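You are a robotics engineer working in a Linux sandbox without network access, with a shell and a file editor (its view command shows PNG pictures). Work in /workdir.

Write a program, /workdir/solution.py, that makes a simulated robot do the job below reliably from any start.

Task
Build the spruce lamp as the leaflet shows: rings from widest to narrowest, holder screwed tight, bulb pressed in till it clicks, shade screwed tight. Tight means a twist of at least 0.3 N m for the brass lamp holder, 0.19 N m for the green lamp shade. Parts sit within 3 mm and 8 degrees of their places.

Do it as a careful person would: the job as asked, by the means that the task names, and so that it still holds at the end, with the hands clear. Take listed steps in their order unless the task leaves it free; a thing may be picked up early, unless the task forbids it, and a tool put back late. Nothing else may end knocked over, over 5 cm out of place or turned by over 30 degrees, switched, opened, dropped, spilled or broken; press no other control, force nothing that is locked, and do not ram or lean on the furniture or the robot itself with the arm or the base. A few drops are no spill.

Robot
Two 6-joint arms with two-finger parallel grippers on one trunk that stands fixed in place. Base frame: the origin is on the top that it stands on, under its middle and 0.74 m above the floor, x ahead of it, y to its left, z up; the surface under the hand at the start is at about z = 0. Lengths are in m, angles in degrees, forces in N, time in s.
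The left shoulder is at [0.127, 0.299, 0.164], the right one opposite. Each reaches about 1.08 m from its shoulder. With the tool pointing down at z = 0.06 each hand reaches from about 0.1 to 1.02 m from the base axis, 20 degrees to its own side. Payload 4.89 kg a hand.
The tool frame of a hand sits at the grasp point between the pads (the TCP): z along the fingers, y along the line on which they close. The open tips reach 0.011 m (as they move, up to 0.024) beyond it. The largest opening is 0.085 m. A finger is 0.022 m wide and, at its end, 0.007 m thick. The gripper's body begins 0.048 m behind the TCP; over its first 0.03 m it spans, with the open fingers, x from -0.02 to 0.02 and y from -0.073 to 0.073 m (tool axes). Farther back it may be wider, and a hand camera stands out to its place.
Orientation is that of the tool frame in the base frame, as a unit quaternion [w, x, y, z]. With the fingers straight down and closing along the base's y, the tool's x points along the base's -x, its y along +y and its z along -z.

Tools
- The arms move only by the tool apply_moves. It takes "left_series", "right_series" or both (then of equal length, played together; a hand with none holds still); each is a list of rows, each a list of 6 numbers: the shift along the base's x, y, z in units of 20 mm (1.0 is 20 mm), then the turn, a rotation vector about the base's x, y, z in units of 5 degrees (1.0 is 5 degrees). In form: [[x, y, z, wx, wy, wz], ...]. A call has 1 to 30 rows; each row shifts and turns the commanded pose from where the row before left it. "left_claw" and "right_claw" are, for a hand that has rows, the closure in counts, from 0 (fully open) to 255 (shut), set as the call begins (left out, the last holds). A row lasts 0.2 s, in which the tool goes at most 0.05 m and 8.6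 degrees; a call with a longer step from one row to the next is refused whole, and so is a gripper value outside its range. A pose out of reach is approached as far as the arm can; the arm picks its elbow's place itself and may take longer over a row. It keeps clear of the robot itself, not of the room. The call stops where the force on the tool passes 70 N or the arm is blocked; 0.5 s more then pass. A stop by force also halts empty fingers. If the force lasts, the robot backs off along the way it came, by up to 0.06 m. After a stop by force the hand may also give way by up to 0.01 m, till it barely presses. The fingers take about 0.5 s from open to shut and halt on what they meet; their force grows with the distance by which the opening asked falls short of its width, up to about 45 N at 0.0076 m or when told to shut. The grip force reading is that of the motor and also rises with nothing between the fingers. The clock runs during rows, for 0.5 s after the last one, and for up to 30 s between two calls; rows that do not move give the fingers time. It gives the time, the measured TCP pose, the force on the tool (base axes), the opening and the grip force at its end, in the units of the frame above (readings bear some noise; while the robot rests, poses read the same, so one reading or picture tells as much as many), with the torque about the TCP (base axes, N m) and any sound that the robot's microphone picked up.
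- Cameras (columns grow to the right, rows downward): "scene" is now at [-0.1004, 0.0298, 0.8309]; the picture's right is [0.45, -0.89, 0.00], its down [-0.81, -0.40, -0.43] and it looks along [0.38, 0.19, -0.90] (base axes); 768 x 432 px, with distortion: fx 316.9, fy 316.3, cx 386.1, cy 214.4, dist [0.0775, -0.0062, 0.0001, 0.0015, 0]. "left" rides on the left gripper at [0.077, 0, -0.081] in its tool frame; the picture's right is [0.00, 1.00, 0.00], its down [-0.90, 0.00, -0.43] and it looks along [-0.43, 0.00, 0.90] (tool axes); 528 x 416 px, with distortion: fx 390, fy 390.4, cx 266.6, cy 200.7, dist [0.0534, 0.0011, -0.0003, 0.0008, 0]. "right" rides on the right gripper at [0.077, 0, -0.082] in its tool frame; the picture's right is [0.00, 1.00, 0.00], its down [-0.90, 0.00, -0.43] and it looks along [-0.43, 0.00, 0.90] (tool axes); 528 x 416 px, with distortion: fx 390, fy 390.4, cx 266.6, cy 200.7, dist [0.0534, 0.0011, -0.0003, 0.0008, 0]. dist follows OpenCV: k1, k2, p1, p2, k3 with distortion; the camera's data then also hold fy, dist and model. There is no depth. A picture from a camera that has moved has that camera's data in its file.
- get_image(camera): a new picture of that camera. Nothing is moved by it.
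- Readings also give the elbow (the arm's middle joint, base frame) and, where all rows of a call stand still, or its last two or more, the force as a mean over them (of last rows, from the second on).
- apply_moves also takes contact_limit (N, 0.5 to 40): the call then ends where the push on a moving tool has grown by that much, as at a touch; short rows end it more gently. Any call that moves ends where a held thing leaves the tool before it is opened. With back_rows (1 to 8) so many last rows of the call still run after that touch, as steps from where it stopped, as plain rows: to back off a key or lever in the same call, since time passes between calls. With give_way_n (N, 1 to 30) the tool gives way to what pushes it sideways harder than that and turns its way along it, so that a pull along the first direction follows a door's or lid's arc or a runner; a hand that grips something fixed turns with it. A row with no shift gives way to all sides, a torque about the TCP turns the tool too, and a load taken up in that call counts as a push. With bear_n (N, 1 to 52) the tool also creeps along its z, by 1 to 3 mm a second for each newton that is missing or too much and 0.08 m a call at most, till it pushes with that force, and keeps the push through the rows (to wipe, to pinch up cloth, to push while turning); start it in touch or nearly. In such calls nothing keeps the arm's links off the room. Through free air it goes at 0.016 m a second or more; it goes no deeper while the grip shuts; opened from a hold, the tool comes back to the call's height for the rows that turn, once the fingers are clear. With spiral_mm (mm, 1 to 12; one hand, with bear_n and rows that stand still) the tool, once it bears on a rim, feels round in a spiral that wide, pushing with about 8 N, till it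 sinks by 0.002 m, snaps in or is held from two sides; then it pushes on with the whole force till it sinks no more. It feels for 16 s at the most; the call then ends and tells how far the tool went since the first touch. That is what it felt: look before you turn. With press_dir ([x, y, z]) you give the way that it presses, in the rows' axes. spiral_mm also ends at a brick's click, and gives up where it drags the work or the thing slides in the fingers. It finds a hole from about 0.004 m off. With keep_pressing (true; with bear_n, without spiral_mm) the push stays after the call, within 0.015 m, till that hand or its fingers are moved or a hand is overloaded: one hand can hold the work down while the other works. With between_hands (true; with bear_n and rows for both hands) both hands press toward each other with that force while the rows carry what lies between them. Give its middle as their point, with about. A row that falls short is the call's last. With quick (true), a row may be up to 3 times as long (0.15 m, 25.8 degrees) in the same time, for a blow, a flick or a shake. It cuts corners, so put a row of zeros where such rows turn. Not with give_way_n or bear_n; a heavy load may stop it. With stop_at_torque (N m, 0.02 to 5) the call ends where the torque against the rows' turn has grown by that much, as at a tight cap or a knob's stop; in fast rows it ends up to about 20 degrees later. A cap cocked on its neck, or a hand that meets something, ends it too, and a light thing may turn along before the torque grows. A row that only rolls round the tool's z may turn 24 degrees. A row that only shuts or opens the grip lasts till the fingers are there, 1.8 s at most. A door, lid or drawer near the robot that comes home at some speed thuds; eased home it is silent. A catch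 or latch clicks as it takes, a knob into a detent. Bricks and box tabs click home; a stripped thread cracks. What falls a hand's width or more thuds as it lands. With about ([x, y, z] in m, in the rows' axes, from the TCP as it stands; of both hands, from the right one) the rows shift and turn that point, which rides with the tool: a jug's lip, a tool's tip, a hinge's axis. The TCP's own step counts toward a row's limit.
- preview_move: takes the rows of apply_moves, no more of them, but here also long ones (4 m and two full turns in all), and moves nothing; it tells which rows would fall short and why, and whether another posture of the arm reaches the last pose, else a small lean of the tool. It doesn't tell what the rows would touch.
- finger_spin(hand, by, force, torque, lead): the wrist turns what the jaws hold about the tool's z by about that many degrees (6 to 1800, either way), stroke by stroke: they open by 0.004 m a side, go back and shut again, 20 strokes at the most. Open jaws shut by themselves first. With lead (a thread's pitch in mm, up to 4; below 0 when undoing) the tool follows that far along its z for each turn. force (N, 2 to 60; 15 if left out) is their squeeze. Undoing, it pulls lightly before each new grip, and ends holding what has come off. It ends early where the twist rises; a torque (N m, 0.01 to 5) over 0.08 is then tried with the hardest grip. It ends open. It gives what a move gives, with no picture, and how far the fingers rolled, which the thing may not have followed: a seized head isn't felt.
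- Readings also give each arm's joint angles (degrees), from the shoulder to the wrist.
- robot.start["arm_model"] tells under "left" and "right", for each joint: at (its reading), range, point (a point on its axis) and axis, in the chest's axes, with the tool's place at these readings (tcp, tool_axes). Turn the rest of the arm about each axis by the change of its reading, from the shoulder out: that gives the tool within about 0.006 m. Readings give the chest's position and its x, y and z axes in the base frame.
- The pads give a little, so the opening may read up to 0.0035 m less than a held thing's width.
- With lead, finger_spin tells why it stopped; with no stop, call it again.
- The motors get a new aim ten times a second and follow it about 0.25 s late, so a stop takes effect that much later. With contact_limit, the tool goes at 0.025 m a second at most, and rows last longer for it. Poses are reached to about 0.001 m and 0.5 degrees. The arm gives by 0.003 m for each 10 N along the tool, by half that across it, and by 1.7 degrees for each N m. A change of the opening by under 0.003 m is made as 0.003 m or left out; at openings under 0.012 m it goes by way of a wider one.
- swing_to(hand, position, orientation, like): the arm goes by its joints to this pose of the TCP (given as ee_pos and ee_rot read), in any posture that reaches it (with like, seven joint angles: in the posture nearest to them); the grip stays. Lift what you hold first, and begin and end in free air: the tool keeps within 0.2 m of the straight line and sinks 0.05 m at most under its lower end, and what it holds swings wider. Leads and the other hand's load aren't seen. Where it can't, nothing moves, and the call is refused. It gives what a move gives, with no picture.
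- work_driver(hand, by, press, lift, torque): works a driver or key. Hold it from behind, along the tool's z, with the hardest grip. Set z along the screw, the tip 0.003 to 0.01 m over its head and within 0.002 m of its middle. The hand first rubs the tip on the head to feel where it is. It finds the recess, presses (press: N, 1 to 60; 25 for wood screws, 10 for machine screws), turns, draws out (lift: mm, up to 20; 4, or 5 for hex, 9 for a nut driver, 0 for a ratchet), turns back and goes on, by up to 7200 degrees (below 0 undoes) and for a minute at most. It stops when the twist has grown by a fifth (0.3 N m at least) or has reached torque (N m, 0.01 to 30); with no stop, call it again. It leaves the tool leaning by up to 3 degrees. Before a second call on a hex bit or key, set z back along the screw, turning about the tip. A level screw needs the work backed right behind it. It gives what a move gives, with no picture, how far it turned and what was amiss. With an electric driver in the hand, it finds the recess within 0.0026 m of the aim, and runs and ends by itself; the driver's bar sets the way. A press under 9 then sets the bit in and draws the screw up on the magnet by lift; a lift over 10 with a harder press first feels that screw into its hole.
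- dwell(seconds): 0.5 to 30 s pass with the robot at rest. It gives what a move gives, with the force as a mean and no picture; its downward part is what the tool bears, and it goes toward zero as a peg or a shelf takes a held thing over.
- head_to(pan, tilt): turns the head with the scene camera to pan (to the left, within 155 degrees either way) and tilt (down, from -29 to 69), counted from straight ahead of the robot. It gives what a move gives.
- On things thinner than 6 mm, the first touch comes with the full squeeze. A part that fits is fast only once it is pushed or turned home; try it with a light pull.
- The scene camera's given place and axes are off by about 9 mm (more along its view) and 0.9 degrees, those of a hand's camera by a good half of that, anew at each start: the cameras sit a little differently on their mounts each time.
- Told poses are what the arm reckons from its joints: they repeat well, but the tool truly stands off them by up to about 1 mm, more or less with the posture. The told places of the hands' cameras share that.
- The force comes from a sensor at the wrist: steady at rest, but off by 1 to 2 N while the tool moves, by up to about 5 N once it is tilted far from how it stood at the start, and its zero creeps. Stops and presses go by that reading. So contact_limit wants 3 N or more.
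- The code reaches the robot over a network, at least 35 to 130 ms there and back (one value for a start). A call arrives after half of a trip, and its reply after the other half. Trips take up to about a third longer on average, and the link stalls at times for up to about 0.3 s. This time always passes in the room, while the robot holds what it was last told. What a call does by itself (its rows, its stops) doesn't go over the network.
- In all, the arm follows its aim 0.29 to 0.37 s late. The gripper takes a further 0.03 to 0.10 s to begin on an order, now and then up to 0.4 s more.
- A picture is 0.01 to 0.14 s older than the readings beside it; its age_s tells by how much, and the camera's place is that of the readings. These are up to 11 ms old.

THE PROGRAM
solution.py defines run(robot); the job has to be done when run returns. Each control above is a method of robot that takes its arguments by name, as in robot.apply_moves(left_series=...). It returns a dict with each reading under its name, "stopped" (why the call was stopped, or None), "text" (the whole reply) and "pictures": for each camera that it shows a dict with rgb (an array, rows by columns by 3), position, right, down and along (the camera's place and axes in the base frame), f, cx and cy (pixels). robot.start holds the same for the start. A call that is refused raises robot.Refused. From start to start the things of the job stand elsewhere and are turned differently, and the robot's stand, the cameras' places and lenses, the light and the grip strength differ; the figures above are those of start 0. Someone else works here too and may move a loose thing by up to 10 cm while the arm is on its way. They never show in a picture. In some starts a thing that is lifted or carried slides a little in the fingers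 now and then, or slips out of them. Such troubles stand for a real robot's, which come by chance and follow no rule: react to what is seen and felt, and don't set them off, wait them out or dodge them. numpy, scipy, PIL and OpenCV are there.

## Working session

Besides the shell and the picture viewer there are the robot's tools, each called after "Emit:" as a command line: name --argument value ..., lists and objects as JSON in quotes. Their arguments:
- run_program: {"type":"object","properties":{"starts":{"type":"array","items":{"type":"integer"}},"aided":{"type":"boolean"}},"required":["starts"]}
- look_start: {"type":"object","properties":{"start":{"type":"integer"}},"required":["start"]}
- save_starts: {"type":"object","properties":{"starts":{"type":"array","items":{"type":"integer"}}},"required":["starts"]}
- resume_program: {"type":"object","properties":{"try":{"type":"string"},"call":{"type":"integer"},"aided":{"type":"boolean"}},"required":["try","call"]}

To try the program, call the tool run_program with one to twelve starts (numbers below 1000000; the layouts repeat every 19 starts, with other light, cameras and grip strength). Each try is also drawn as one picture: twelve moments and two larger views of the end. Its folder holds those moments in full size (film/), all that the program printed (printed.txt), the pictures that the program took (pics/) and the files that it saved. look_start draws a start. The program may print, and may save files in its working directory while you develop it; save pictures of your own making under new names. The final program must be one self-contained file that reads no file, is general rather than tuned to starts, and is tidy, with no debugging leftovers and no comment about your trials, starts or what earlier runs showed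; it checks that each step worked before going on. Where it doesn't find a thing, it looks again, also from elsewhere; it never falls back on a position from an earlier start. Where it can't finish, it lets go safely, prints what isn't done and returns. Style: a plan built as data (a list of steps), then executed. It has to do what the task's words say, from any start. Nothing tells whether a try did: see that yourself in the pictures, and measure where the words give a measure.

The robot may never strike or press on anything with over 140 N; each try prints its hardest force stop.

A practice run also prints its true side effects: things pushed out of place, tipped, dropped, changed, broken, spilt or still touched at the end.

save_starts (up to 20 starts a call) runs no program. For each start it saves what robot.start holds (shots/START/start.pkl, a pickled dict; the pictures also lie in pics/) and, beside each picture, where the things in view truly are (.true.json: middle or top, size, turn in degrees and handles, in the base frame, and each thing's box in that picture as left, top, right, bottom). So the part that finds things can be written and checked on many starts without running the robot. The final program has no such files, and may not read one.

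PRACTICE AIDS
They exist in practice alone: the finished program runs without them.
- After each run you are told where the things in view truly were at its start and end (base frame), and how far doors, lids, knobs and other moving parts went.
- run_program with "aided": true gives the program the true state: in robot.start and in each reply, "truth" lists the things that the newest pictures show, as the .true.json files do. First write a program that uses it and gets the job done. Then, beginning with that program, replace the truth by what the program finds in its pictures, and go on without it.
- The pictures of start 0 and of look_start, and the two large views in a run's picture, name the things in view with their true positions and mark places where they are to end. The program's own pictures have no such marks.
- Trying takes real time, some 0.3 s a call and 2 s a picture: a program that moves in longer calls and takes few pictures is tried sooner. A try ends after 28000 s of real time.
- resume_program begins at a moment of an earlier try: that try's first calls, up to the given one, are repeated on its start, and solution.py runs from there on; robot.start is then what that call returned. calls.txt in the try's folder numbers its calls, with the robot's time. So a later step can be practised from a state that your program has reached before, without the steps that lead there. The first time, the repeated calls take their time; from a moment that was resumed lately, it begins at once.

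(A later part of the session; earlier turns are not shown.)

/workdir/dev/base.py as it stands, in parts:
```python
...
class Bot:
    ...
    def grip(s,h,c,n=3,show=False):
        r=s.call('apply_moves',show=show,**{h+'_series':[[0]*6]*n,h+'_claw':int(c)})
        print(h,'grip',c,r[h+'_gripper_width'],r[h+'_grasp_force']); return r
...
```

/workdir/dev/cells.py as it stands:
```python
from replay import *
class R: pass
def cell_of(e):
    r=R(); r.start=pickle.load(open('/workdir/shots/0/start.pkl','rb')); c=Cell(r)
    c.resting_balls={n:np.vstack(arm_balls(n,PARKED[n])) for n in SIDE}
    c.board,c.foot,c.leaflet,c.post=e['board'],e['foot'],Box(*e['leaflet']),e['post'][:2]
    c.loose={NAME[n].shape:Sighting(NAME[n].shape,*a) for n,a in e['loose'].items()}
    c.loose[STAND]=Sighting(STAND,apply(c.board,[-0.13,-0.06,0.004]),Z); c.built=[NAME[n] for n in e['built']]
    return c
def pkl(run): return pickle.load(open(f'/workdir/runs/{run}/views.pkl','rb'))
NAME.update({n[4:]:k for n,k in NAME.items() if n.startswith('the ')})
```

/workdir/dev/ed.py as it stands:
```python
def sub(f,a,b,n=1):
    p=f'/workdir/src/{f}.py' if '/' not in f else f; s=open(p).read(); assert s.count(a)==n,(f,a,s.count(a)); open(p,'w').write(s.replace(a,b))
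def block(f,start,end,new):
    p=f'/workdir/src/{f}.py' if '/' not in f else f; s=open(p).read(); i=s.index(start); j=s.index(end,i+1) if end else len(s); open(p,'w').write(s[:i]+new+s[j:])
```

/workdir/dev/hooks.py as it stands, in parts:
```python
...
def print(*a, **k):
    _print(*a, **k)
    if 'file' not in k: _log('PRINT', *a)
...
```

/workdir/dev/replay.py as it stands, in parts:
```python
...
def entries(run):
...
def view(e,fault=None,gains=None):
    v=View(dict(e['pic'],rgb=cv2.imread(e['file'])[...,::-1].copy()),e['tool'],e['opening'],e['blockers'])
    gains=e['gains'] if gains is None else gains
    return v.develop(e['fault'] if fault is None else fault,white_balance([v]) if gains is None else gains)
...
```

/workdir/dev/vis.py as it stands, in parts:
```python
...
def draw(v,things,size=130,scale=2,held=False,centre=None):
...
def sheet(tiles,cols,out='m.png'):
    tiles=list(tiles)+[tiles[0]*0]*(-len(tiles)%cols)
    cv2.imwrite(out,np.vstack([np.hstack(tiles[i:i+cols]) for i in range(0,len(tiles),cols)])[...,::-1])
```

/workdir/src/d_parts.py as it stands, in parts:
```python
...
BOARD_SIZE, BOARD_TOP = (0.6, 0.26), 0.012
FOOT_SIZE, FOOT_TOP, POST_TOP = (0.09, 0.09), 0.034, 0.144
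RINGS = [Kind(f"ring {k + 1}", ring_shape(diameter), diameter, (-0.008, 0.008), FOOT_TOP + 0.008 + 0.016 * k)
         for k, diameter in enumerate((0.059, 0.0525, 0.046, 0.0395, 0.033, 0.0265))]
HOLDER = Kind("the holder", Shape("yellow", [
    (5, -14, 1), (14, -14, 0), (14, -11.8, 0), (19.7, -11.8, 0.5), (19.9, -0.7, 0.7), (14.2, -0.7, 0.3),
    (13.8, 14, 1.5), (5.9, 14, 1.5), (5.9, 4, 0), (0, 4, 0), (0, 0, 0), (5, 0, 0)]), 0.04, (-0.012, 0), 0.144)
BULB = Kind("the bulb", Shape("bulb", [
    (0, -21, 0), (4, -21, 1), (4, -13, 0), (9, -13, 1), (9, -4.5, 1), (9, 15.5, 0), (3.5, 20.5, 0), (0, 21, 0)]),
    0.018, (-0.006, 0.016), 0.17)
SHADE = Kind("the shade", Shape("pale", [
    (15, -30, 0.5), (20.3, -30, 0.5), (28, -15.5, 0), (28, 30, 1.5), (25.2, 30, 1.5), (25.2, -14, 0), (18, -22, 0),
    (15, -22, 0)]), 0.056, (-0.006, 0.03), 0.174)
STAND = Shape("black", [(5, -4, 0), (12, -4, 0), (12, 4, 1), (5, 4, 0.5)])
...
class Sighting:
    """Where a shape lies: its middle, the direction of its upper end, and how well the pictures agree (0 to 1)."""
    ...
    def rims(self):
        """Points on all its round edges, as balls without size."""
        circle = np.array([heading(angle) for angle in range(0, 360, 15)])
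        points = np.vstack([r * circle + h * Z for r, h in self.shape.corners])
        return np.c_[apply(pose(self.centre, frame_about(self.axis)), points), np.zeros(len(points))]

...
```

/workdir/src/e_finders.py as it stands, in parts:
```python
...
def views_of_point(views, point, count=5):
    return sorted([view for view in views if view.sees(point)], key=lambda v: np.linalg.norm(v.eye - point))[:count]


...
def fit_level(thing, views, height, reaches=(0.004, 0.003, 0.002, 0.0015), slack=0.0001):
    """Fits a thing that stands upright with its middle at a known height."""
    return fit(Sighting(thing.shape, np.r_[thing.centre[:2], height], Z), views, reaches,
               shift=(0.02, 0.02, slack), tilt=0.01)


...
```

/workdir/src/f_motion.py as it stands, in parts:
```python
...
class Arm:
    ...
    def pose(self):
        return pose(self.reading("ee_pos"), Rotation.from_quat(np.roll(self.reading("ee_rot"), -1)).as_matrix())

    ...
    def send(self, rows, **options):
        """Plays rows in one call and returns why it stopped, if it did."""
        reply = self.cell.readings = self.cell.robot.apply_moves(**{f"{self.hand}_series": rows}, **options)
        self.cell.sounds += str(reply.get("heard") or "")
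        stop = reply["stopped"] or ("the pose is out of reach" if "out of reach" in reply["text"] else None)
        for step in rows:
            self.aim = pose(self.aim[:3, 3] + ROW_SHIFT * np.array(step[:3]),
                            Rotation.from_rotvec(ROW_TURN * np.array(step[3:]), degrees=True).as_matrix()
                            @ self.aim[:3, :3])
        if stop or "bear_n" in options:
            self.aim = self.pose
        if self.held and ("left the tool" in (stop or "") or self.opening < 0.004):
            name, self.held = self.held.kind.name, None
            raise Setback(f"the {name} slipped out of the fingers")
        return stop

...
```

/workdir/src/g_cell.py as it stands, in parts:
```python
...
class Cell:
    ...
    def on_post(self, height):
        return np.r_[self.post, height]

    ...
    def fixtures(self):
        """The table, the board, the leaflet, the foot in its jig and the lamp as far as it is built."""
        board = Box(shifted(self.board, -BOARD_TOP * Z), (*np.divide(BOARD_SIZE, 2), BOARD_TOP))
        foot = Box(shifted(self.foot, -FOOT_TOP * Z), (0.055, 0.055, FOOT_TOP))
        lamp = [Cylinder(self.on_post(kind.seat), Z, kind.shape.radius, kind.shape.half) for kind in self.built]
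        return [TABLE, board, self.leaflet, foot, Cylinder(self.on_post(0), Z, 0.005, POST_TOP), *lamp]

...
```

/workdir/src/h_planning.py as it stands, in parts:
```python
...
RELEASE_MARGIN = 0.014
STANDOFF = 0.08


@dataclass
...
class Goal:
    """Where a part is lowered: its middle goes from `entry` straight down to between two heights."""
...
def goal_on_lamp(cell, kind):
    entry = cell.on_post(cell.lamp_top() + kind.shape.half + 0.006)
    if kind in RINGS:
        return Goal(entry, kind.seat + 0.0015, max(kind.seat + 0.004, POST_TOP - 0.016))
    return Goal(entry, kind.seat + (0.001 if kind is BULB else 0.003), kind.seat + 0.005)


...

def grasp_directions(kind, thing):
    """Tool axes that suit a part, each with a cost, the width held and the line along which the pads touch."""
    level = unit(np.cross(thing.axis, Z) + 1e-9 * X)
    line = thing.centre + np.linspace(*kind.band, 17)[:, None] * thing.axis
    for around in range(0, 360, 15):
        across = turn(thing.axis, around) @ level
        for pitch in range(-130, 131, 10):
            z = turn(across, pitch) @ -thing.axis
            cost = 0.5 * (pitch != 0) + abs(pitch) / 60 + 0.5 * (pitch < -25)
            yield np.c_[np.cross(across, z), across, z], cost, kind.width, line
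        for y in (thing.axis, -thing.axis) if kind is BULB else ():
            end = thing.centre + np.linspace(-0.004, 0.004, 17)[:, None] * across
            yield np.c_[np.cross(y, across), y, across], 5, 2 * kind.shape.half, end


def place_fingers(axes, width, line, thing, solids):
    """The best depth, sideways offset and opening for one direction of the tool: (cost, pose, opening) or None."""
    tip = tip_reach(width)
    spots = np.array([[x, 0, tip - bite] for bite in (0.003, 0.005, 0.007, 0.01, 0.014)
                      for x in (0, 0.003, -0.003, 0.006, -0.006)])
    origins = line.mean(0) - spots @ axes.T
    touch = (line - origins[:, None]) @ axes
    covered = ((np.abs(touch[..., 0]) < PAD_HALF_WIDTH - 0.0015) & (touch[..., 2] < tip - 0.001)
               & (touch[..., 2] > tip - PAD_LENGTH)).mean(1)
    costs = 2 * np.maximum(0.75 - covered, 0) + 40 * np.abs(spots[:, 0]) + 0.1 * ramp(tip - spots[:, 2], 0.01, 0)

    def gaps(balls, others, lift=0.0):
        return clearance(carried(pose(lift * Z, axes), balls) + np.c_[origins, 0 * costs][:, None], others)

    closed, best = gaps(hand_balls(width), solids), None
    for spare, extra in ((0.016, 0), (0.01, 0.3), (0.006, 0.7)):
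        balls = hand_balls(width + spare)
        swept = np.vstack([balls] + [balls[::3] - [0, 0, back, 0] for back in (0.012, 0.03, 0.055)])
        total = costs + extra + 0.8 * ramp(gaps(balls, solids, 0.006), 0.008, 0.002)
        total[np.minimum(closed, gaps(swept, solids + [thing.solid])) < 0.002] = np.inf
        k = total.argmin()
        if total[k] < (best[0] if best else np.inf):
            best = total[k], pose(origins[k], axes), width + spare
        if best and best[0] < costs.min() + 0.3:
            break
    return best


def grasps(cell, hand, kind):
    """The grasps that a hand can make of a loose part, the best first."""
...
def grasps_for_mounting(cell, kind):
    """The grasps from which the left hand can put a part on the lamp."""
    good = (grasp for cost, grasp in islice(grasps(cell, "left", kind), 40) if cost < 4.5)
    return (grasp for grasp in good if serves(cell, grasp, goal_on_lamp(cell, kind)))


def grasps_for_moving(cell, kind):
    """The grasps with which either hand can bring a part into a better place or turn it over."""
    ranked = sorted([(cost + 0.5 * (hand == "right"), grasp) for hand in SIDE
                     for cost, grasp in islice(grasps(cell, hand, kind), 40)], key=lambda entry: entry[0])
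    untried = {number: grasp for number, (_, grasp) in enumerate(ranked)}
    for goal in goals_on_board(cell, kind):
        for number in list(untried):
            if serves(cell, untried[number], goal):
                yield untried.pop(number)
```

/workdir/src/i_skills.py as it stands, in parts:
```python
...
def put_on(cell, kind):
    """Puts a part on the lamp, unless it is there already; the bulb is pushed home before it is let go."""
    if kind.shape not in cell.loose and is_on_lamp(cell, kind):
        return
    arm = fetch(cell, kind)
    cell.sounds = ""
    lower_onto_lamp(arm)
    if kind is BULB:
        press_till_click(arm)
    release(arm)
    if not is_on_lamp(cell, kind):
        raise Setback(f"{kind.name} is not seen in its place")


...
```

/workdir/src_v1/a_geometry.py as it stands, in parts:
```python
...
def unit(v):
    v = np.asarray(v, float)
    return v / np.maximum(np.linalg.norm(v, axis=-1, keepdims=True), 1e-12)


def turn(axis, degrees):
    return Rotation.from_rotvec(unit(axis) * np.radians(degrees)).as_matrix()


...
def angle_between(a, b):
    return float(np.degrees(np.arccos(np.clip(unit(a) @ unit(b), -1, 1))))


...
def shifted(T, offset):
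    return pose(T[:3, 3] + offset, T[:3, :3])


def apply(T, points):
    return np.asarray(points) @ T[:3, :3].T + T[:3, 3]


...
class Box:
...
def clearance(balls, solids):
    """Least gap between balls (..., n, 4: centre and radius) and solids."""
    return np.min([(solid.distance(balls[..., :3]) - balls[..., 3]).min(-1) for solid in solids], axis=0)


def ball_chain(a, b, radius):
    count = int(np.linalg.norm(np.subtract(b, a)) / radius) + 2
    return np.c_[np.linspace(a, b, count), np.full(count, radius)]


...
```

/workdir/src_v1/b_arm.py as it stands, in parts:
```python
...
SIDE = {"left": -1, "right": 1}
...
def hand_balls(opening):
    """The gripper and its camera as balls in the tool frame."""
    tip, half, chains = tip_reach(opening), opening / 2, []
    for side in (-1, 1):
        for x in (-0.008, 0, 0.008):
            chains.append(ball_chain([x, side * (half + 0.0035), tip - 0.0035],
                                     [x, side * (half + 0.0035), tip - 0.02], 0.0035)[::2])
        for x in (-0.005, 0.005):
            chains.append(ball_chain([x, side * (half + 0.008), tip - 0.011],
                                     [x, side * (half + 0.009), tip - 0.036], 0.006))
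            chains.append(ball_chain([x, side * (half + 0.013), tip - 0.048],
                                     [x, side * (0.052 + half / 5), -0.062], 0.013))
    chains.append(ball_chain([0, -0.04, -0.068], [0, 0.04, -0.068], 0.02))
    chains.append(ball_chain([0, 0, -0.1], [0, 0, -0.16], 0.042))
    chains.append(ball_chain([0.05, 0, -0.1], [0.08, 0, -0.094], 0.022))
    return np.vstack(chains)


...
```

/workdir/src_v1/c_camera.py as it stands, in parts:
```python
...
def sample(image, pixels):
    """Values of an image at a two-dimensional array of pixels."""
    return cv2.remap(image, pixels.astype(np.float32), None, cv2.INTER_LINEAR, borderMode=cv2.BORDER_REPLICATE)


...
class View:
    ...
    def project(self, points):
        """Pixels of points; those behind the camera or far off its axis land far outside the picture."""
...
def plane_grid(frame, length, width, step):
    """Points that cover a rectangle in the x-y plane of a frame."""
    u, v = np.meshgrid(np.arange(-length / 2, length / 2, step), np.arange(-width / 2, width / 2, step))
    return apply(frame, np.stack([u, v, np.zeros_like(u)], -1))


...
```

View /workdir/m.png

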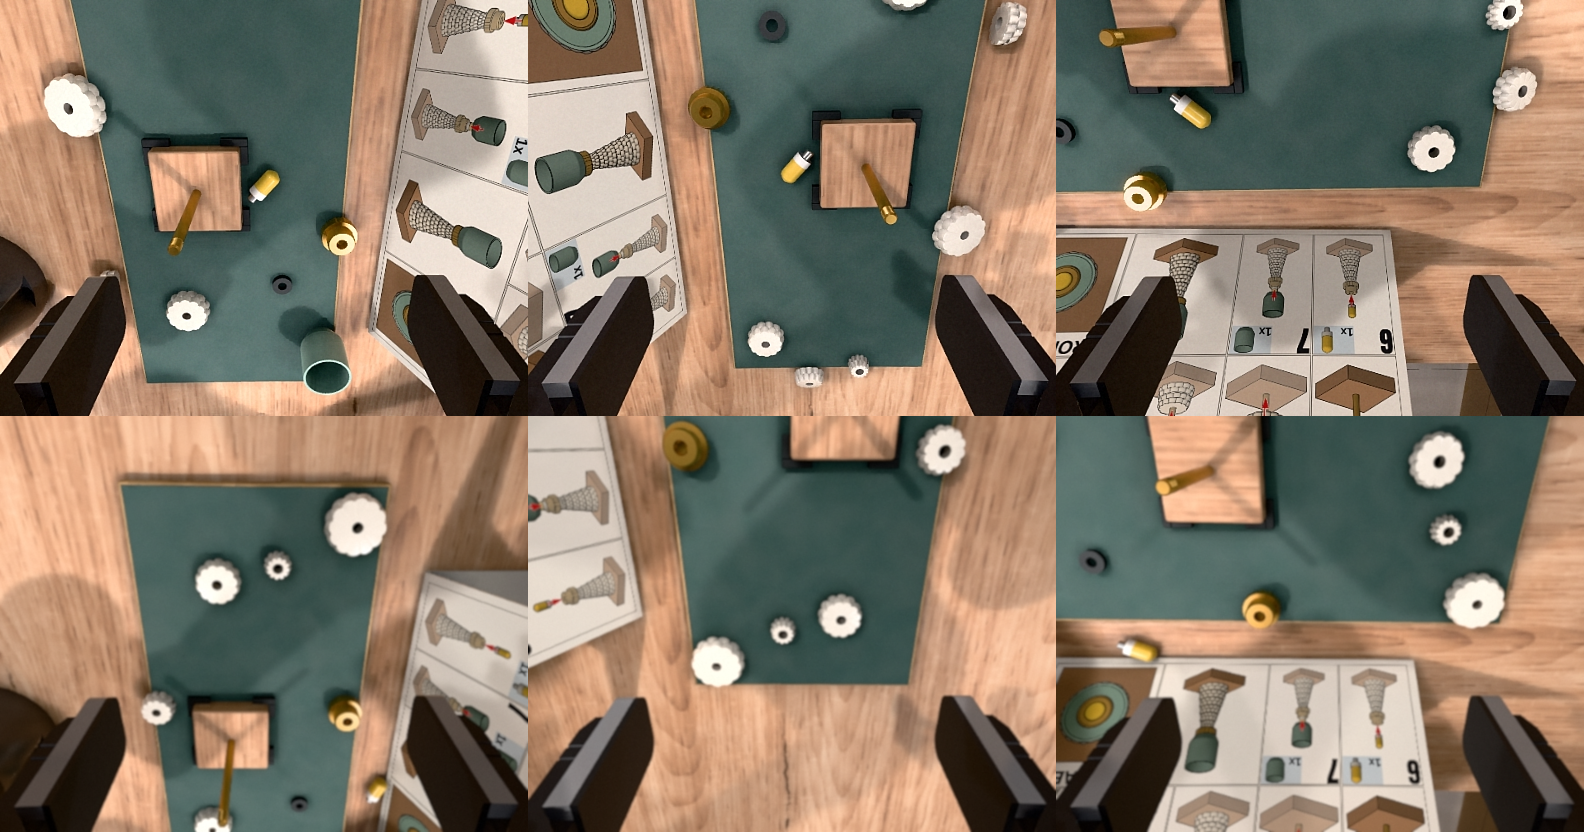

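```bash
cd /workdir/dev && cat > t.py <<'E'
from cells import *
tiles=[]
for run,ids in (('016_start10',(1,5,6)),('016_start1',(1,5,6))):
    E=entries(run); ref=E[9]
    for i in ids:
        v=view(E[i],ref['fault'],ref['gains'])
        g=plane_grid(shifted(ref['foot'],(0.020-FOOT_TOP)*Z),0.14,0.14,0.00035)
        im=sample(v.rgb,v.project(g)); im=np.uint8(255*(im/255.)**0.5)
        for d in (-55,-45,-25,25,45,55):
            p=int((d+70)/0.35); im[p,::3]=(255,0,0); im[::3,p]=(255,0,0)
        tiles.append(im)
sheet(tiles,3)
E
python t.py 2>&1 | head
```

```text
(no output)
```

View /workdir/m.png

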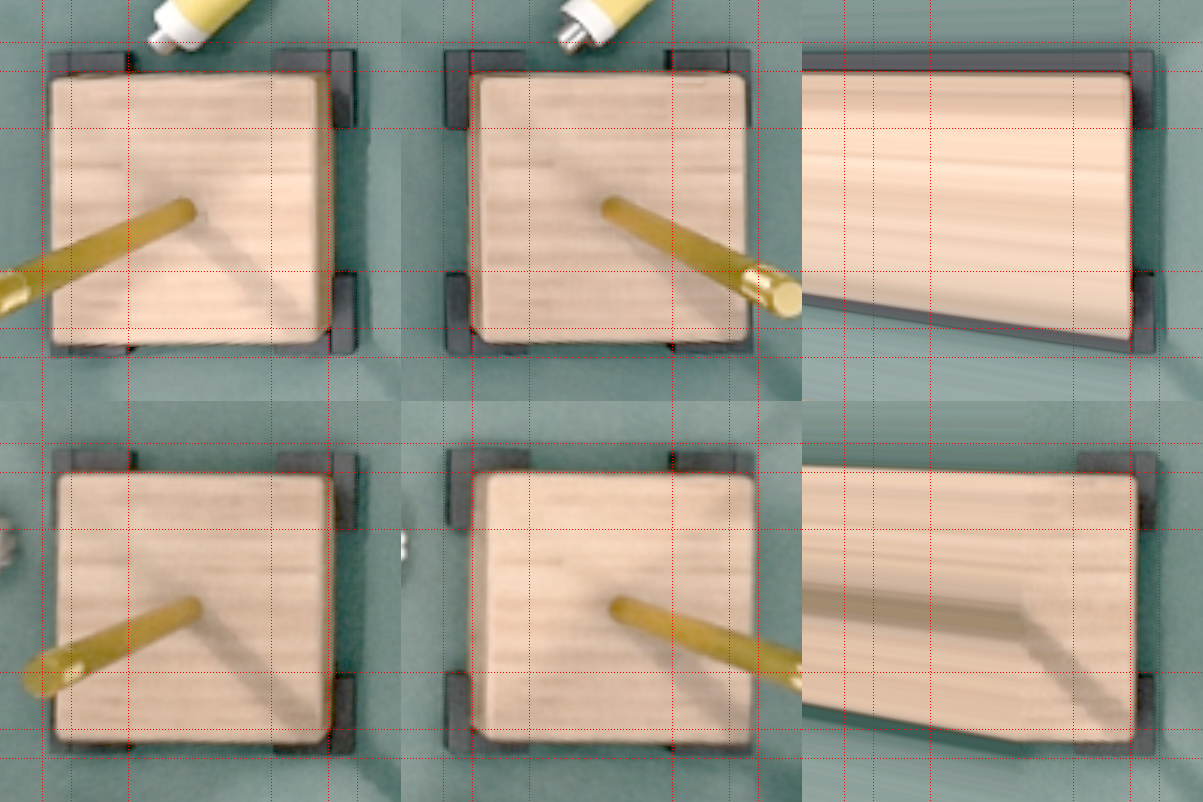

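```bash
cd /workdir && cp -r src src_v2 && python - <<'E'
import sys; sys.path.insert(0,'dev')
from ed import *
sub('b_arm',"""            chains.append(ball_chain([x, side * (half + 0.013), tip - 0.048],
                                     [x, side * (0.052 + half / 5), -0.062], 0.013))
""","""            chains.append(ball_chain([x, side * (half + 0.015), tip - 0.048],
                                     [x, side * (0.05 + half / 5), -0.064], 0.013))
        chains.append(ball_chain([-0.044, side * 0.007, -0.086], [-0.044, side * 0.007, -0.114], 0.01))
""")
sub('b_arm',"[0, 0, -0.16], 0.042)","[0, 0, -0.16], 0.04)")
sub('f_motion','f"the {name} slipped','f"{name} slipped')
sub('d_parts',"FOOT_SIZE, FOOT_TOP, POST_TOP = (0.09, 0.09), 0.034, 0.144","FOOT_SIZE, FOOT_TOP, JIG_TOP, POST_TOP = (0.09, 0.09), 0.034, 0.02, 0.144")
sub('g_cell',"""        foot = Box(shifted(self.foot, -FOOT_TOP * Z), (0.055, 0.055, FOOT_TOP))
""","""        foot = Box(shifted(self.foot, -FOOT_TOP * Z), (0.046, 0.046, FOOT_TOP))
        jig = [Box(foot.place @ pose([u, v, 0]), (0.015, 0.015, JIG_TOP)) for u in (-0.04, 0.04) for v in (-0.04, 0.04)]
""")
sub('g_cell',"self.leaflet, foot, Cylinder","self.leaflet, foot, *jig, Cylinder")
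block('h_planning','def grasp_directions','def place_fingers','''def grasp_directions(kind, thing):
    """Tool axes that suit a part, each with a cost, the width held and the line along which the pads touch.

    A bulb that lies against something may also be taken by its collar, by its tip or from end to end.
    """
    def along(low, high):
        return thing.centre + np.linspace(low, high, 17)[:, None] * thing.axis

    level = unit(np.cross(thing.axis, Z) + 1e-9 * X)
    bands = [(0, kind.band)] + [(AWKWARD, (-0.014, -0.008)), (AWKWARD, (0.009, 0.015))] * (kind is BULB)
    for around in range(0, 360, 15):
        across = turn(thing.axis, around) @ level
        for pitch in range(-130, 131, 10):
            z = turn(across, pitch) @ -thing.axis
            for extra, band in bands:
                cost = extra or 0.5 * (pitch != 0) + abs(pitch) / 60 + 0.5 * (pitch < -25)
                yield np.c_[np.cross(across, z), across, z], cost, kind.width, along(*band)
        for skew in (0, 15, -15, 30, -30) * (kind is BULB):
            y = turn(across, skew) @ thing.axis
            width = np.ptp(thing.rims[:, :3] @ y)
            end = thing.centre + np.linspace(-0.004, 0.004, 17)[:, None] * across
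            for y in (y, -y):
                yield np.c_[np.cross(y, across), y, across], AWKWARD + 0.5 + abs(skew) / 30, width, end


''')
sub('h_planning',"STANDOFF = 0.08\n","STANDOFF = 0.08\nAWKWARD = 4.5\n")
sub('h_planning',"if cost < 4.5)","if cost < AWKWARD)")
E
cd dev && cat > mc.py <<'E'
from cells import *
def desc(c,g):
    th=g.grip.thing
    return f"{g.hand[0]} c{c:.1f} lean {angle_between(g.place[:3,2],-Z):.0f} w{g.grip.width*1000:.0f}+{(g.opening-g.grip.width)*1000:.0f} at {th.centre*1000} ax {np.round(th.axis,2).tolist()}"
def first(c,k):
    t=time.process_time(); out=[next(grasps(c,h,k),None) for h in SIDE]; out=[o for o in out if o]
    return (desc(*min(out,key=lambda o:o[0])) if out else 'NONE')+f" {time.process_time()-t:.1f}s"
if __name__=='__main__':
  for run,i in (('016_start4',118),('016_start10',63),('016_start14',9),('016_start12',9)):
    c=cell_of(pkl(run)[i]); c.built=[*RINGS,HOLDER]; c.loose={s:t for s,t in c.loose.items() if s in(BULB.shape,SHADE.shape,STAND)}
    print(run,first(c,BULB),'gap',clearance(c.loose[BULB.shape].rims,c.fixtures()[2:]))
E
python mc.py 2>&1 | head -20
```

```text
016_start4 l c5.8 lean 2 w42+16 at [-6.  -0.  17.4] ax [-0.26, 0.97, 0.0] 5.9s gap -0.0005644105151252493
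016_start10 r c3.0 lean 15 w18+10 at [-8.  -0.  21.4] ax [1.0, 0.0, 0.0] 1.7s gap 0.005153866428008448
016_start14 l c5.8 lean 0 w42+16 at [ 6.   0.  17.4] ax [0.26, 0.97, 0.0] 8.1s gap 0.04201714301313482
016_start12 l c2.7 lean 0 w18+10 at [-2.  -0.  21.4] ax [1.0, 0.0, -0.0] 1.3s gap 0.020358363324594037
```

```bash
cd /workdir/dev && cat > t.py <<'E'
from mc import *
seed=int(sys.argv[1]); rng=np.random.default_rng(seed)
runs=['016_start%d'%n for n in (1,4,5,8,9,10,12,13,14,15,16,18)]
for wall in ('edge','leaf','foot'):
  for ang in range(10*seed,360,20):
    c=cell_of(pkl(rng.choice(runs))[9]); c.built=[*RINGS,HOLDER]; c.loose={STAND:c.loose[STAND]}
    B=c.board; s=np.sign((c.leaflet.place[:3,3]-B[:3,3])@B[:3,1]); v=s*B[:3,1]; u=s*B[:3,0]
    c.loose[STAND].centre=B[:3,3]+0.13*u+0.06*v+0.004*Z
    ax=turn(Z,ang)@u; gap=rng.uniform(0,0.002)
    if wall=='foot': p=c.on_post(0.021)+u*rng.uniform(-0.05,0.05)+0.1*v; d=-v; S=c.fixtures()[3:]
    elif wall=='edge': p=B[:3,3]+u*rng.uniform(-0.15,0.3)+0.16*v; p[2]=0.009; d=-v; S=c.fixtures()[1:2]
    else: p=B[:3,3]+u*((c.leaflet.place[:3,3]-B[:3,3])@u+rng.uniform(-0.15,0.2))+0.14*v; p[2]=0.009; d=v; S=[c.leaflet]
    while clearance(Sighting(BULB.shape,p,ax).rims,S)>gap: p=p+0.0004*d
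    c.loose[BULB.shape]=th=Sighting(BULB.shape,p,ax)
    print(wall,ang,f"u{(p-B[:3,3])@u*1000:.0f} gl{clearance(th.rims,[c.leaflet])*1000:.0f} gb{clearance(th.rims,c.fixtures()[1:2])*1000:.0f}",first(c,BULB),flush=True)
E
export OMP_NUM_THREADS=1 OPENBLAS_NUM_THREADS=1; (timeout 560 python t.py 0 > /tmp/mc0.txt 2>&1 &) ; timeout 560 python t.py 1 > /tmp/mc1.txt 2>&1; sleep 5; cat /tmp/mc0.txt /tmp/mc1.txt | wc -l;  cat /tmp/mc0.txt /tmp/mc1.txt | sort -k1,1 -k2,2n | grep NONE | head -50
```

```text
108
edge 40 u178 gl-5 gb1 NONE 6.9s
foot 10 u-10 gl145 gb0 NONE 9.4s
leaf 130 u72 gl-0 gb2 NONE 9.4s
leaf 310 u137 gl0 gb-3 NONE 7.6s
```

```bash
cat /tmp/mc0.txt | sort -k1,1 -k2,2n | awk '$2<200' | cut -c1-130
```

```text
edge 0 u-132 gl43 gb0 l c5.7 lean 0 w42+16 at [ 6.   0.  19.4] ax [0.0, -1.0, 0.0] 5.1s
edge 20 u216 gl11 gb-0 l c6.2 lean 15 w42+16 at [ 6.   0.  19.4] ax [-0.26, -0.97, -0.0] 5.4s
edge 40 u178 gl-5 gb1 NONE 6.9s
edge 60 u271 gl135 gb1 r c2.1 lean 10 w18+16 at [-7.9 -0.  20.3] ax [0.98, 0.0, -0.17] 0.5s
edge 80 u236 gl28 gb-0 r c2.0 lean 10 w18+16 at [-4.9 -0.  20.3] ax [0.98, 0.0, -0.17] 0.4s
edge 100 u178 gl32 gb-0 r c2.1 lean 0 w18+16 at [-5.  -0.  17.4] ax [1.0, 0.0, 0.0] 0.4s
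edge 120 u94 gl13 gb1 r c2.4 lean 0 w18+16 at [-5.  -0.  21.4] ax [1.0, 0.0, -0.0] 0.5s
edge 140 u40 gl21 gb0 r c3.8 lean 15 w18+6 at [ 8.  -0.  21.4] ax [-1.0, 0.0, -0.0] 2.5s
edge 160 u152 gl25 gb-0 l c6.1 lean 0 w42+16 at [ 6.   0.  19.4] ax [-0.26, 0.97, 0.0] 7.1s
edge 180 u127 gl41 gb1 l c5.6 lean 0 w42+16 at [ 6.   0.  19.4] ax [-0.0, 1.0, 0.0] 6.2s
foot 0 u-49 gl157 gb0 r c5.2 lean 0 w42+16 at [-3.   0.  15.4] ax [0.0, 1.0, -0.0] 5.7s
foot 20 u48 gl148 gb0 r c3.0 lean 15 w18+6 at [-8.   0.  21.4] ax [1.0, -0.0, 0.0] 2.3s
foot 40 u48 gl142 gb0 r c2.1 lean 20 w18+16 at [-4.7  0.  23.1] ax [0.94, -0.0, -0.34] 0.7s
foot 60 u32 gl135 gb0 r c2.0 lean 10 w18+16 at [-4.9 -0.  20.3] ax [0.98, 0.0, -0.17] 0.4s
foot 80 u30 gl116 gb0 r c2.0 lean 10 w18+16 at [-4.9 -0.  20.3] ax [0.98, 0.0, -0.17] 0.4s
foot 100 u-24 gl113 gb0 r c2.0 lean 10 w18+16 at [-4.9 -0.  20.3] ax [0.98, 0.0, -0.17] 0.4s
foot 120 u43 gl108 gb0 r c2.1 lean 10 w18+16 at [-4.9 -0.  22.3] ax [0.98, 0.0, -0.17] 0.5s
foot 140 u23 gl132 gb0 r c2.8 lean 20 w18+16 at [-7.7 -0.  23.1] ax [0.94, 0.0, -0.34] 1.5s
foot 160 u22 gl132 gb0 r c6.0 lean 15 w18+6 at [15.  -0.  21.4] ax [-1.0, 0.0, -0.0] 8.8s
foot 180 u26 gl125 gb0 r c5.6 lean 15 w42+16 at [-6.   0.  19.4] ax [-0.0, -1.0, -0.0] 7.0s
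leaf 0 u67 gl0 gb46 l c5.4 lean 0 w42+16 at [-6.   0.  17.4] ax [-0.0, -1.0, 0.0] 4.0s
leaf 20 u61 gl-0 gb30 l c5.8 lean 0 w42+16 at [-6.   0.  17.4] ax [-0.26, -0.97, -0.0] 6.5s
leaf 40 u72 gl0 gb17 r c5.3 lean 0 w18+10 at [11.  -0.  21.4] ax [1.0, -0.0, 0.0] 5.3s
leaf 60 u-17 gl-0 gb34 r c3.4 lean 15 w18+6 at [-2.  -0.  21.4] ax [1.0, 0.0, -0.0] 1.5s
leaf 80 u129 gl1 gb21 r c2.5 lean 10 w18+16 at [-4.9 -0.  20.5] ax [0.98, 0.0, 0.17] 0.5s
leaf 100 u-132 gl0 gb7 r c2.5 lean 10 w18+16 at [-1.9 -0.  18.5] ax [0.98, 0.0, 0.17] 0.5s
leaf 120 u-118 gl0 gb25 r c3.4 lean 15 w18+6 at [-2.  -0.  21.4] ax [1.0, 0.0, -0.0] 1.1s
leaf 140 u-130 gl1 gb21 l c5.0 lean 10 w18+16 at [-10.8   0.   23.3] ax [-0.98, 0.0, 0.17] 2.3s
leaf 160 u100 gl0 gb29 l c5.8 lean 0 w42+16 at [-3.   0.  17.4] ax [-0.26, 0.97, 0.0] 6.2s
leaf 180 u-30 gl1 gb55 l c5.3 lean 0 w42+16 at [-6.   0.  17.4] ax [0.0, 1.0, -0.0] 3.4s
```

```bash
cd /workdir/dev && cat > t.py <<'E'
from cells import *
rows={}
for n in (1,4,5,8,9,10,12,13,14,15,16,18):
    E=pkl(f'016_start{n}')
    log=open(f'/workdir/runs/016_start{n}/log.txt').read()
    for i,e in enumerate(E[:-2]):
        if e['by']=='pick' and e['held'] and E[i+1]['by']=='look_past_part' and E[i+2]['by']=='lower_onto_lamp':
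            nm=e['held'][0]; last=E[i+2]; t=last['truth'].get(nm)
            if not t: continue
            true=apply(np.linalg.inv(last['tool']),t['centre'])
            m=re.search(rf'#{i+2} {nm} in hand \[(.*?)\]',log); fin=np.array(m.group(1).split(),float)/1000
            R=last['tool'][:3,:3]; f=unit(R[:,0]*[1,1,0]+1e-9); A=np.c_[f,np.cross(Z,f),Z].T@R
            rows.setdefault(nm,[]).append([A@(b-true)*1000 for b in (e['held'][1],E[i+1]['held'][1],last['held'][1],fin)])
for nm,r in rows.items():
    r=np.array(r); print(nm,len(r),'mean',*r.mean(0)); print('      sd  ',*r.std(0))
E
python t.py 2>&1 | head -30; grep -h "spiral_mm" ../runs/016_*/log.txt | cut -c1-330 | sed 's/send lower_onto_lamp.*press_dir..//' | head -20
```

```text
ring 1 12 mean [ 0.1 -0.1  0.4] [-0.  -0.3  0.2] [-0.1 -0.3 -0.2] [-0.1 -0.3 -0.2]
      sd   [0.9 0.3 1.9] [0.9 0.5 1.9] [0.8 0.4 0.6] [0.7 0.4 0.7]
ring 2 12 mean [-0.6 -0.1  0.3] [-0.6 -0.3  0.2] [-0.4 -0.2 -0.2] [-0.5 -0.2 -0.2]
      sd   [0.7 0.3 0.9] [0.7 0.5 1.1] [0.7 0.4 0.6] [0.6 0.4 0.6]
ring 3 12 mean [-0.1 -0.   0.2] [-0.1 -0.2  0.1] [-0.1 -0.2  0.3] [-0.2 -0.2  0.3]
      sd   [0.5 0.4 0.3] [0.4 0.4 0.5] [0.4 0.4 0.6] [0.3 0.4 0.5]
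ring 4 12 mean [-0.2 -0.1  0. ] [-0.  -0.3 -0.1] [ 0.  -0.4  0.3] [-0.1 -0.4  0.2]
      sd   [0.6 0.5 0.5] [0.6 0.5 0.7] [0.5 0.6 1. ] [0.5 0.5 0.9]
ring 5 12 mean [0.1 0.  0.1] [ 0.1 -0.1  0.3] [ 0.1 -0.2  0.1] [ 0.2 -0.1 -0.4]
      sd   [0.4 0.4 0.5] [0.4 0.4 0.4] [0.4 0.3 0.9] [0.4 0.4 2.4]
ring 6 12 mean [ 0.2 -0.   0.5] [ 0.1 -0.1  0.2] [ 0.1 -0.1  0.1] [ 0.1 -0.2  0.4]
      sd   [0.6 0.3 0.8] [0.6 0.4 0.7] [0.6 0.4 0.8] [0.6 0.4 0.7]
the holder 12 mean [ 0.1 -0.1 -0. ] [-0.1 -0.2 -0.2] [-0.3 -0.3 -0.5] [-0.5 -0.3 -0.6]
      sd   [0.5 0.3 0.3] [0.5 0.3 0.5] [0.4 0.4 0.5] [0.4 0.3 0.5]
the bulb 4 mean [0.  0.2 0.6] [0.5 0.1 0.4] [0.5 0.1 0.4] [0.4 0.1 0.2]
      sd   [0.6 0.6 0.4] [0.5 0.4 0.5] [0.5 0.4 0.5] [0.5 0.5 0.4]
the shade 14 mean [-0.6 -0.1  0.1] [-0.3 -0.3  0.6] [-0.2 -0.3  0.7] [-0.1 -0.3  1.1]
      sd   [0.6 0.2 0.4] [0.5 0.3 0.7] [0.5 0.3 0.9] [0.5 0.3 0.9]
  99.1    p [293.9 261.6  84.2] roll 49 F [ 0.6 -1.1 -0.2] Tz 0.05 w 0.0512 | 
 202.6  stopped in row 2 (left hand): it sank and bears again, or is  p [344.9 304.7 108.4] roll -4 F [ 2.   1.5 -0.6] Tz 0.02 w 0.0386 | stopped in row 2 (left hand): it sank and bears again, or is held from two sides; the commanded pose is now the measured one
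 503.1    p [348.1 305.9 197.7] roll -4 F [-2.9 -0.1  7.9] Tz -0.01 w 0.0558 | chest axes: [[1.0, 0.0, 0.0001], [0.0, 1.0, 0.0001], [-0.0001, -0.0001, 1.0]]
  71.3  stopped in row 2 (left hand): it sank and bears again, or is  p [304.1 218.5  95.8] roll -1 F [-1.   1.3  1. ] Tz -0.01 w 0.0569 | stopped in row 2 (left hand): it sank and bears again, or is held from two sides; the commanded pose is now the measured one
 370.6  stopped in row 2 (left hand): it sank and bears again, or is  p [327.4 208.2 179. ] roll 5 F [ 3.  -3.8 -0.5] Tz -0.31 w 0.0173 | stopped in row 2 (left hand): it sank and bears again, or is held from two sides; the commanded pose is now the measured one
 515.4    p [322.5 212.6 192. ] roll -0 F [ 2.8 -4.4  5. ] Tz -0.31 w 0.056 | chest axes: [[1.0, 0.0, 0.0001], [0.0, 1.0, 0.0001], [-0.0001, -0.0001, 1.0]]
 187.0  stopped in row 2 (left hand): it sank and bears again, or is  p [303.3 234.  124.1] roll -1 F [0.1 0.5 3.5] Tz 0.14 w 0.0328 | stopped in row 2 (left hand): it sank and bears again, or is held from two sides; the commanded pose is now the measured one
 581.2    p [294.8 237.  198.7] roll -3 F [ 0.7 -0.9  9.5] Tz -0.01 w 0.0543 | chest axes: [[1.0, 0.0, 0.0001], [0.0, 1.0, 0.0001], [-0.0001, -0.0001, 1.0]]
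 658.6    p [294.4 236.9 197.4] roll -4 F [4.1 0.7 7.8] Tz -0.04 w 0.0543 | chest axes: [[1.0, 0.0, 0.0001], [0.0, 1.0, 0.0001], [-0.0001, -0.0001, 1.0]]
 736.6    p [294.6 236.6 197.9] roll -3 F [3.4 0.1 8. ] Tz -0.03 w 0.0556 | chest axes: [[1.0, 0.0, 0.0001], [0.0, 1.0, 0.0001], [-0.0001, -0.0001, 1.0]]
 365.9    p [343.4 251.6 179.5] roll 0 F [ 0.3 -7.2  8.1] Tz -0.59 w 0.0173 | chest axes: [[1.0, 0.0, 0.0001], [0.0, 1.0, 0.0001], [-0.0001, -0.0001, 1.0]]
 239.8  stopped in row 2 (left hand): it sank and bears again, or is  p [288.5 228.2 142.6] roll -19 F [-0.9  0.6  1.3] Tz 0.01 w 0.0259 | stopped in row 2 (left hand): it sank and bears again, or is held from two sides; the commanded pose is now the measured one
 132.2  stopped in row 2 (left hand): it sank and bears again, or is  p [272.6 309.7  95.9] roll -8 F [ 3.  -2.5  0. ] Tz 0.0 w 0.0455 | stopped in row 2 (left hand): it sank and bears again, or is held from two sides; the commanded pose is now the measured one
 184.3    p [286.  312.2 103.6] roll 3 F [ 1.9 -4.3 10.3] Tz -0.61 w 0.0397 | chest axes: [[1.0, 0.0, 0.0001], [0.0, 1.0, 0.0001], [-0.0001, -0.0001, 1.0]]
 493.2    p [273.5 308.8 197.8] roll 8 F [ 3.7 -3.5  7.4] Tz 0.05 w 0.0551 | chest axes: [[1.0, 0.0, 0.0001], [0.0, 1.0, 0.0001], [-0.0001, -0.0001, 1.0]]
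 270.7    p [286.5 265.7 142. ] roll 3 F [-6.7 -4.2 10.6] Tz 0.01 w 0.026 | chest axes: [[1.0, 0.0, 0.0001], [0.0, 1.0, 0.0001], [-0.0001, -0.0001, 1.0]]
 519.7    p [286.9 264.4 198. ] roll 5 F [ 1.3 -3.4  7.5] Tz 0.06 w 0.0561 | chest axes: [[1.0, 0.0, 0.0001], [0.0, 1.0, 0.0001], [-0.0001, -0.0001, 1.0]]
```

```bash
cd /workdir && python - <<'E'
import sys; sys.path.insert(0,'dev')
from ed import *
sub('h_planning',"""    return Goal(entry, kind.seat + (0.001 if kind is BULB else 0.003), kind.seat + 0.005)
""","""    if kind is BULB:
        return Goal(entry, kind.seat + 0.001, kind.seat + 0.005)
    return Goal(entry, kind.seat + 0.003, kind.seat + 0.008)
""")
sub('h_planning','0.5 * (hand == "right")','1.5 * (hand == "right")')
E
grep -n "find_loose" runs/016_*/log.txt | sed -E 's/runs.016_start([0-9]+).log.txt:[0-9]+: *[0-9.]+ find_loose (#[0-9]+).*shade/\1 \2/' | cut -c1-60 | awk '{printf "%s; ", $0} END {print ""}' | head -c 3500; cd dev; cat > t.py <<'E'
from cells import *
tiles=[];t2=[]
for run,last in (('016_start4',117),('016_start9',None)):
    if last is None: last=int(re.search(r'#(\d+) .*shade MISSING',open(f'/workdir/runs/{run}/log.txt').read()).group(1))
    E=entries(run); V=[view(e) for e in E[last-7:last+1]]
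    t=[e['truth']['the shade'] for e in E[last-7:last+1] if 'the shade' in e['truth']][-1]; th=Sighting(SHADE.shape,np.array(t['centre']),Z)
    VV=views_of_point(V,th.centre); print(run,len(VV),fit_level(th,VV,0.042).score)
    for v in (VV*3)[:4]:
        tiles.append(draw(v,[],110,2,centre=th.centre)); v.rgb=np.uint8(np.dstack([v.colours['pale'],v.colours['pale'],v.colours['green']])*255); t2.append(draw(v,[th],110,2))
sheet(tiles[:4]+t2[:4]+tiles[4:]+t2[4:],4)
E
python t.py 2>&1 | head
```

```text
1 #7 0.65 e0.9; 1 #31 0.63 e1.0; 10 #7 0.70 e0.9; 10 #35 0.71 e0.9; 10 #62 0.85 e0.8; 10 #72 0.83 e0.5; 10 #82 0.84 e0.8; 10 #92 0.85 e0.6; 10 #100 0.85 e0.7; 10 #110 0.84 e1.0; 10 #120 0.84 e0.5; 10 #130 0.84 e0.8; 10 #140 0.85 e0.4; 10 #148 0.85 e0.3; 10 #158 0.85 e0.6; 10 #168 0.85 e1.0; 10 #178 0.82 e0.9; 10 #188 0.83 e0.7; 10 #196 0.84 e0.6; 10 #206 0.85 e0.6; 10 #216 0.83 e0.9; 10 #226 0.84 e1.1; 10 #236 0.82 e0.5; 10 #244 0.85 e0.4; 10 #254 0.86 e0.6; 10 #264 0.86 e0.4; 10 #274 0.83 e0.7; 10 #284 0.82 e0.8; 10 #292 0.84 e0.7; 10 #302 0.84 e0.5; 10 #312 0.82 e0.5; 10 #322 0.83 e0.9; 10 #332 0.82 e0.8; 12 #7 0.73 e0.4; 13 #7 0.79 e0.5; 14 #7 0.69 e0.3; 14 #26 0.66 e0.3; 14 #61 0.64 e0.3; 14 #78 0.76 e0.4; 15 #7 0.67 e1.3 t71/71; 15 #58 0.63 e0.6 t75/75; 16 #7 0.73 e1.1; 16 #54 0.70 e0.9; 16 #63 0.72 e0.9; 16 #74 0.70 e1.0; 16 #90 0.77 e1.1; 16 #102 0.77 e0.4; 16 #114 0.79 e0.8; 18 #7 0.64 e2.1 t52/52; 4 #7 0.44 e0.2; 4 #16 0.44 e0.2; 4 #63 0.43 e1.4; 4 #73 MISSING ([0.418, 0.409, 0.042], 0); 4 #81 0.42 e0.1; 4 #91 0.43 e0.6; 4 #101 MISSING ([0.418, 0.408, 0.042], 0); 4 #109 MISSING ([0.418, 0.408, 0.042], 0); 4 #117 MISSING ([0.418, 0.408, 0.042], 0); 4 #125 MISSING ([0.418, 0.408, 0.042], 0); 4 #133 0.42 e0.6; 4 #143 MISSING ([0.418, 0.408, 0.042], 0); 5 #7 0.56 e1.1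; 5 #42 0.54 e1.0; 8 #7 0.72 e1.0; 9 #7 0.75 e0.9; 9 #36 0.71 e0.8; 9 #55 0.73 e0.7; 9 #78 MISSING ([0.415, 0.364, 0.042], 0); 9 #97 MISSING ([0.415, 0.364, 0.042], 0); 9 #105 MISSING ([0.415, 0.364, 0.042], 0); 9 #123 0.62 e0.2; 
016_start4 4 0.40067532308230025
016_start9 5 0.566659925489535
```

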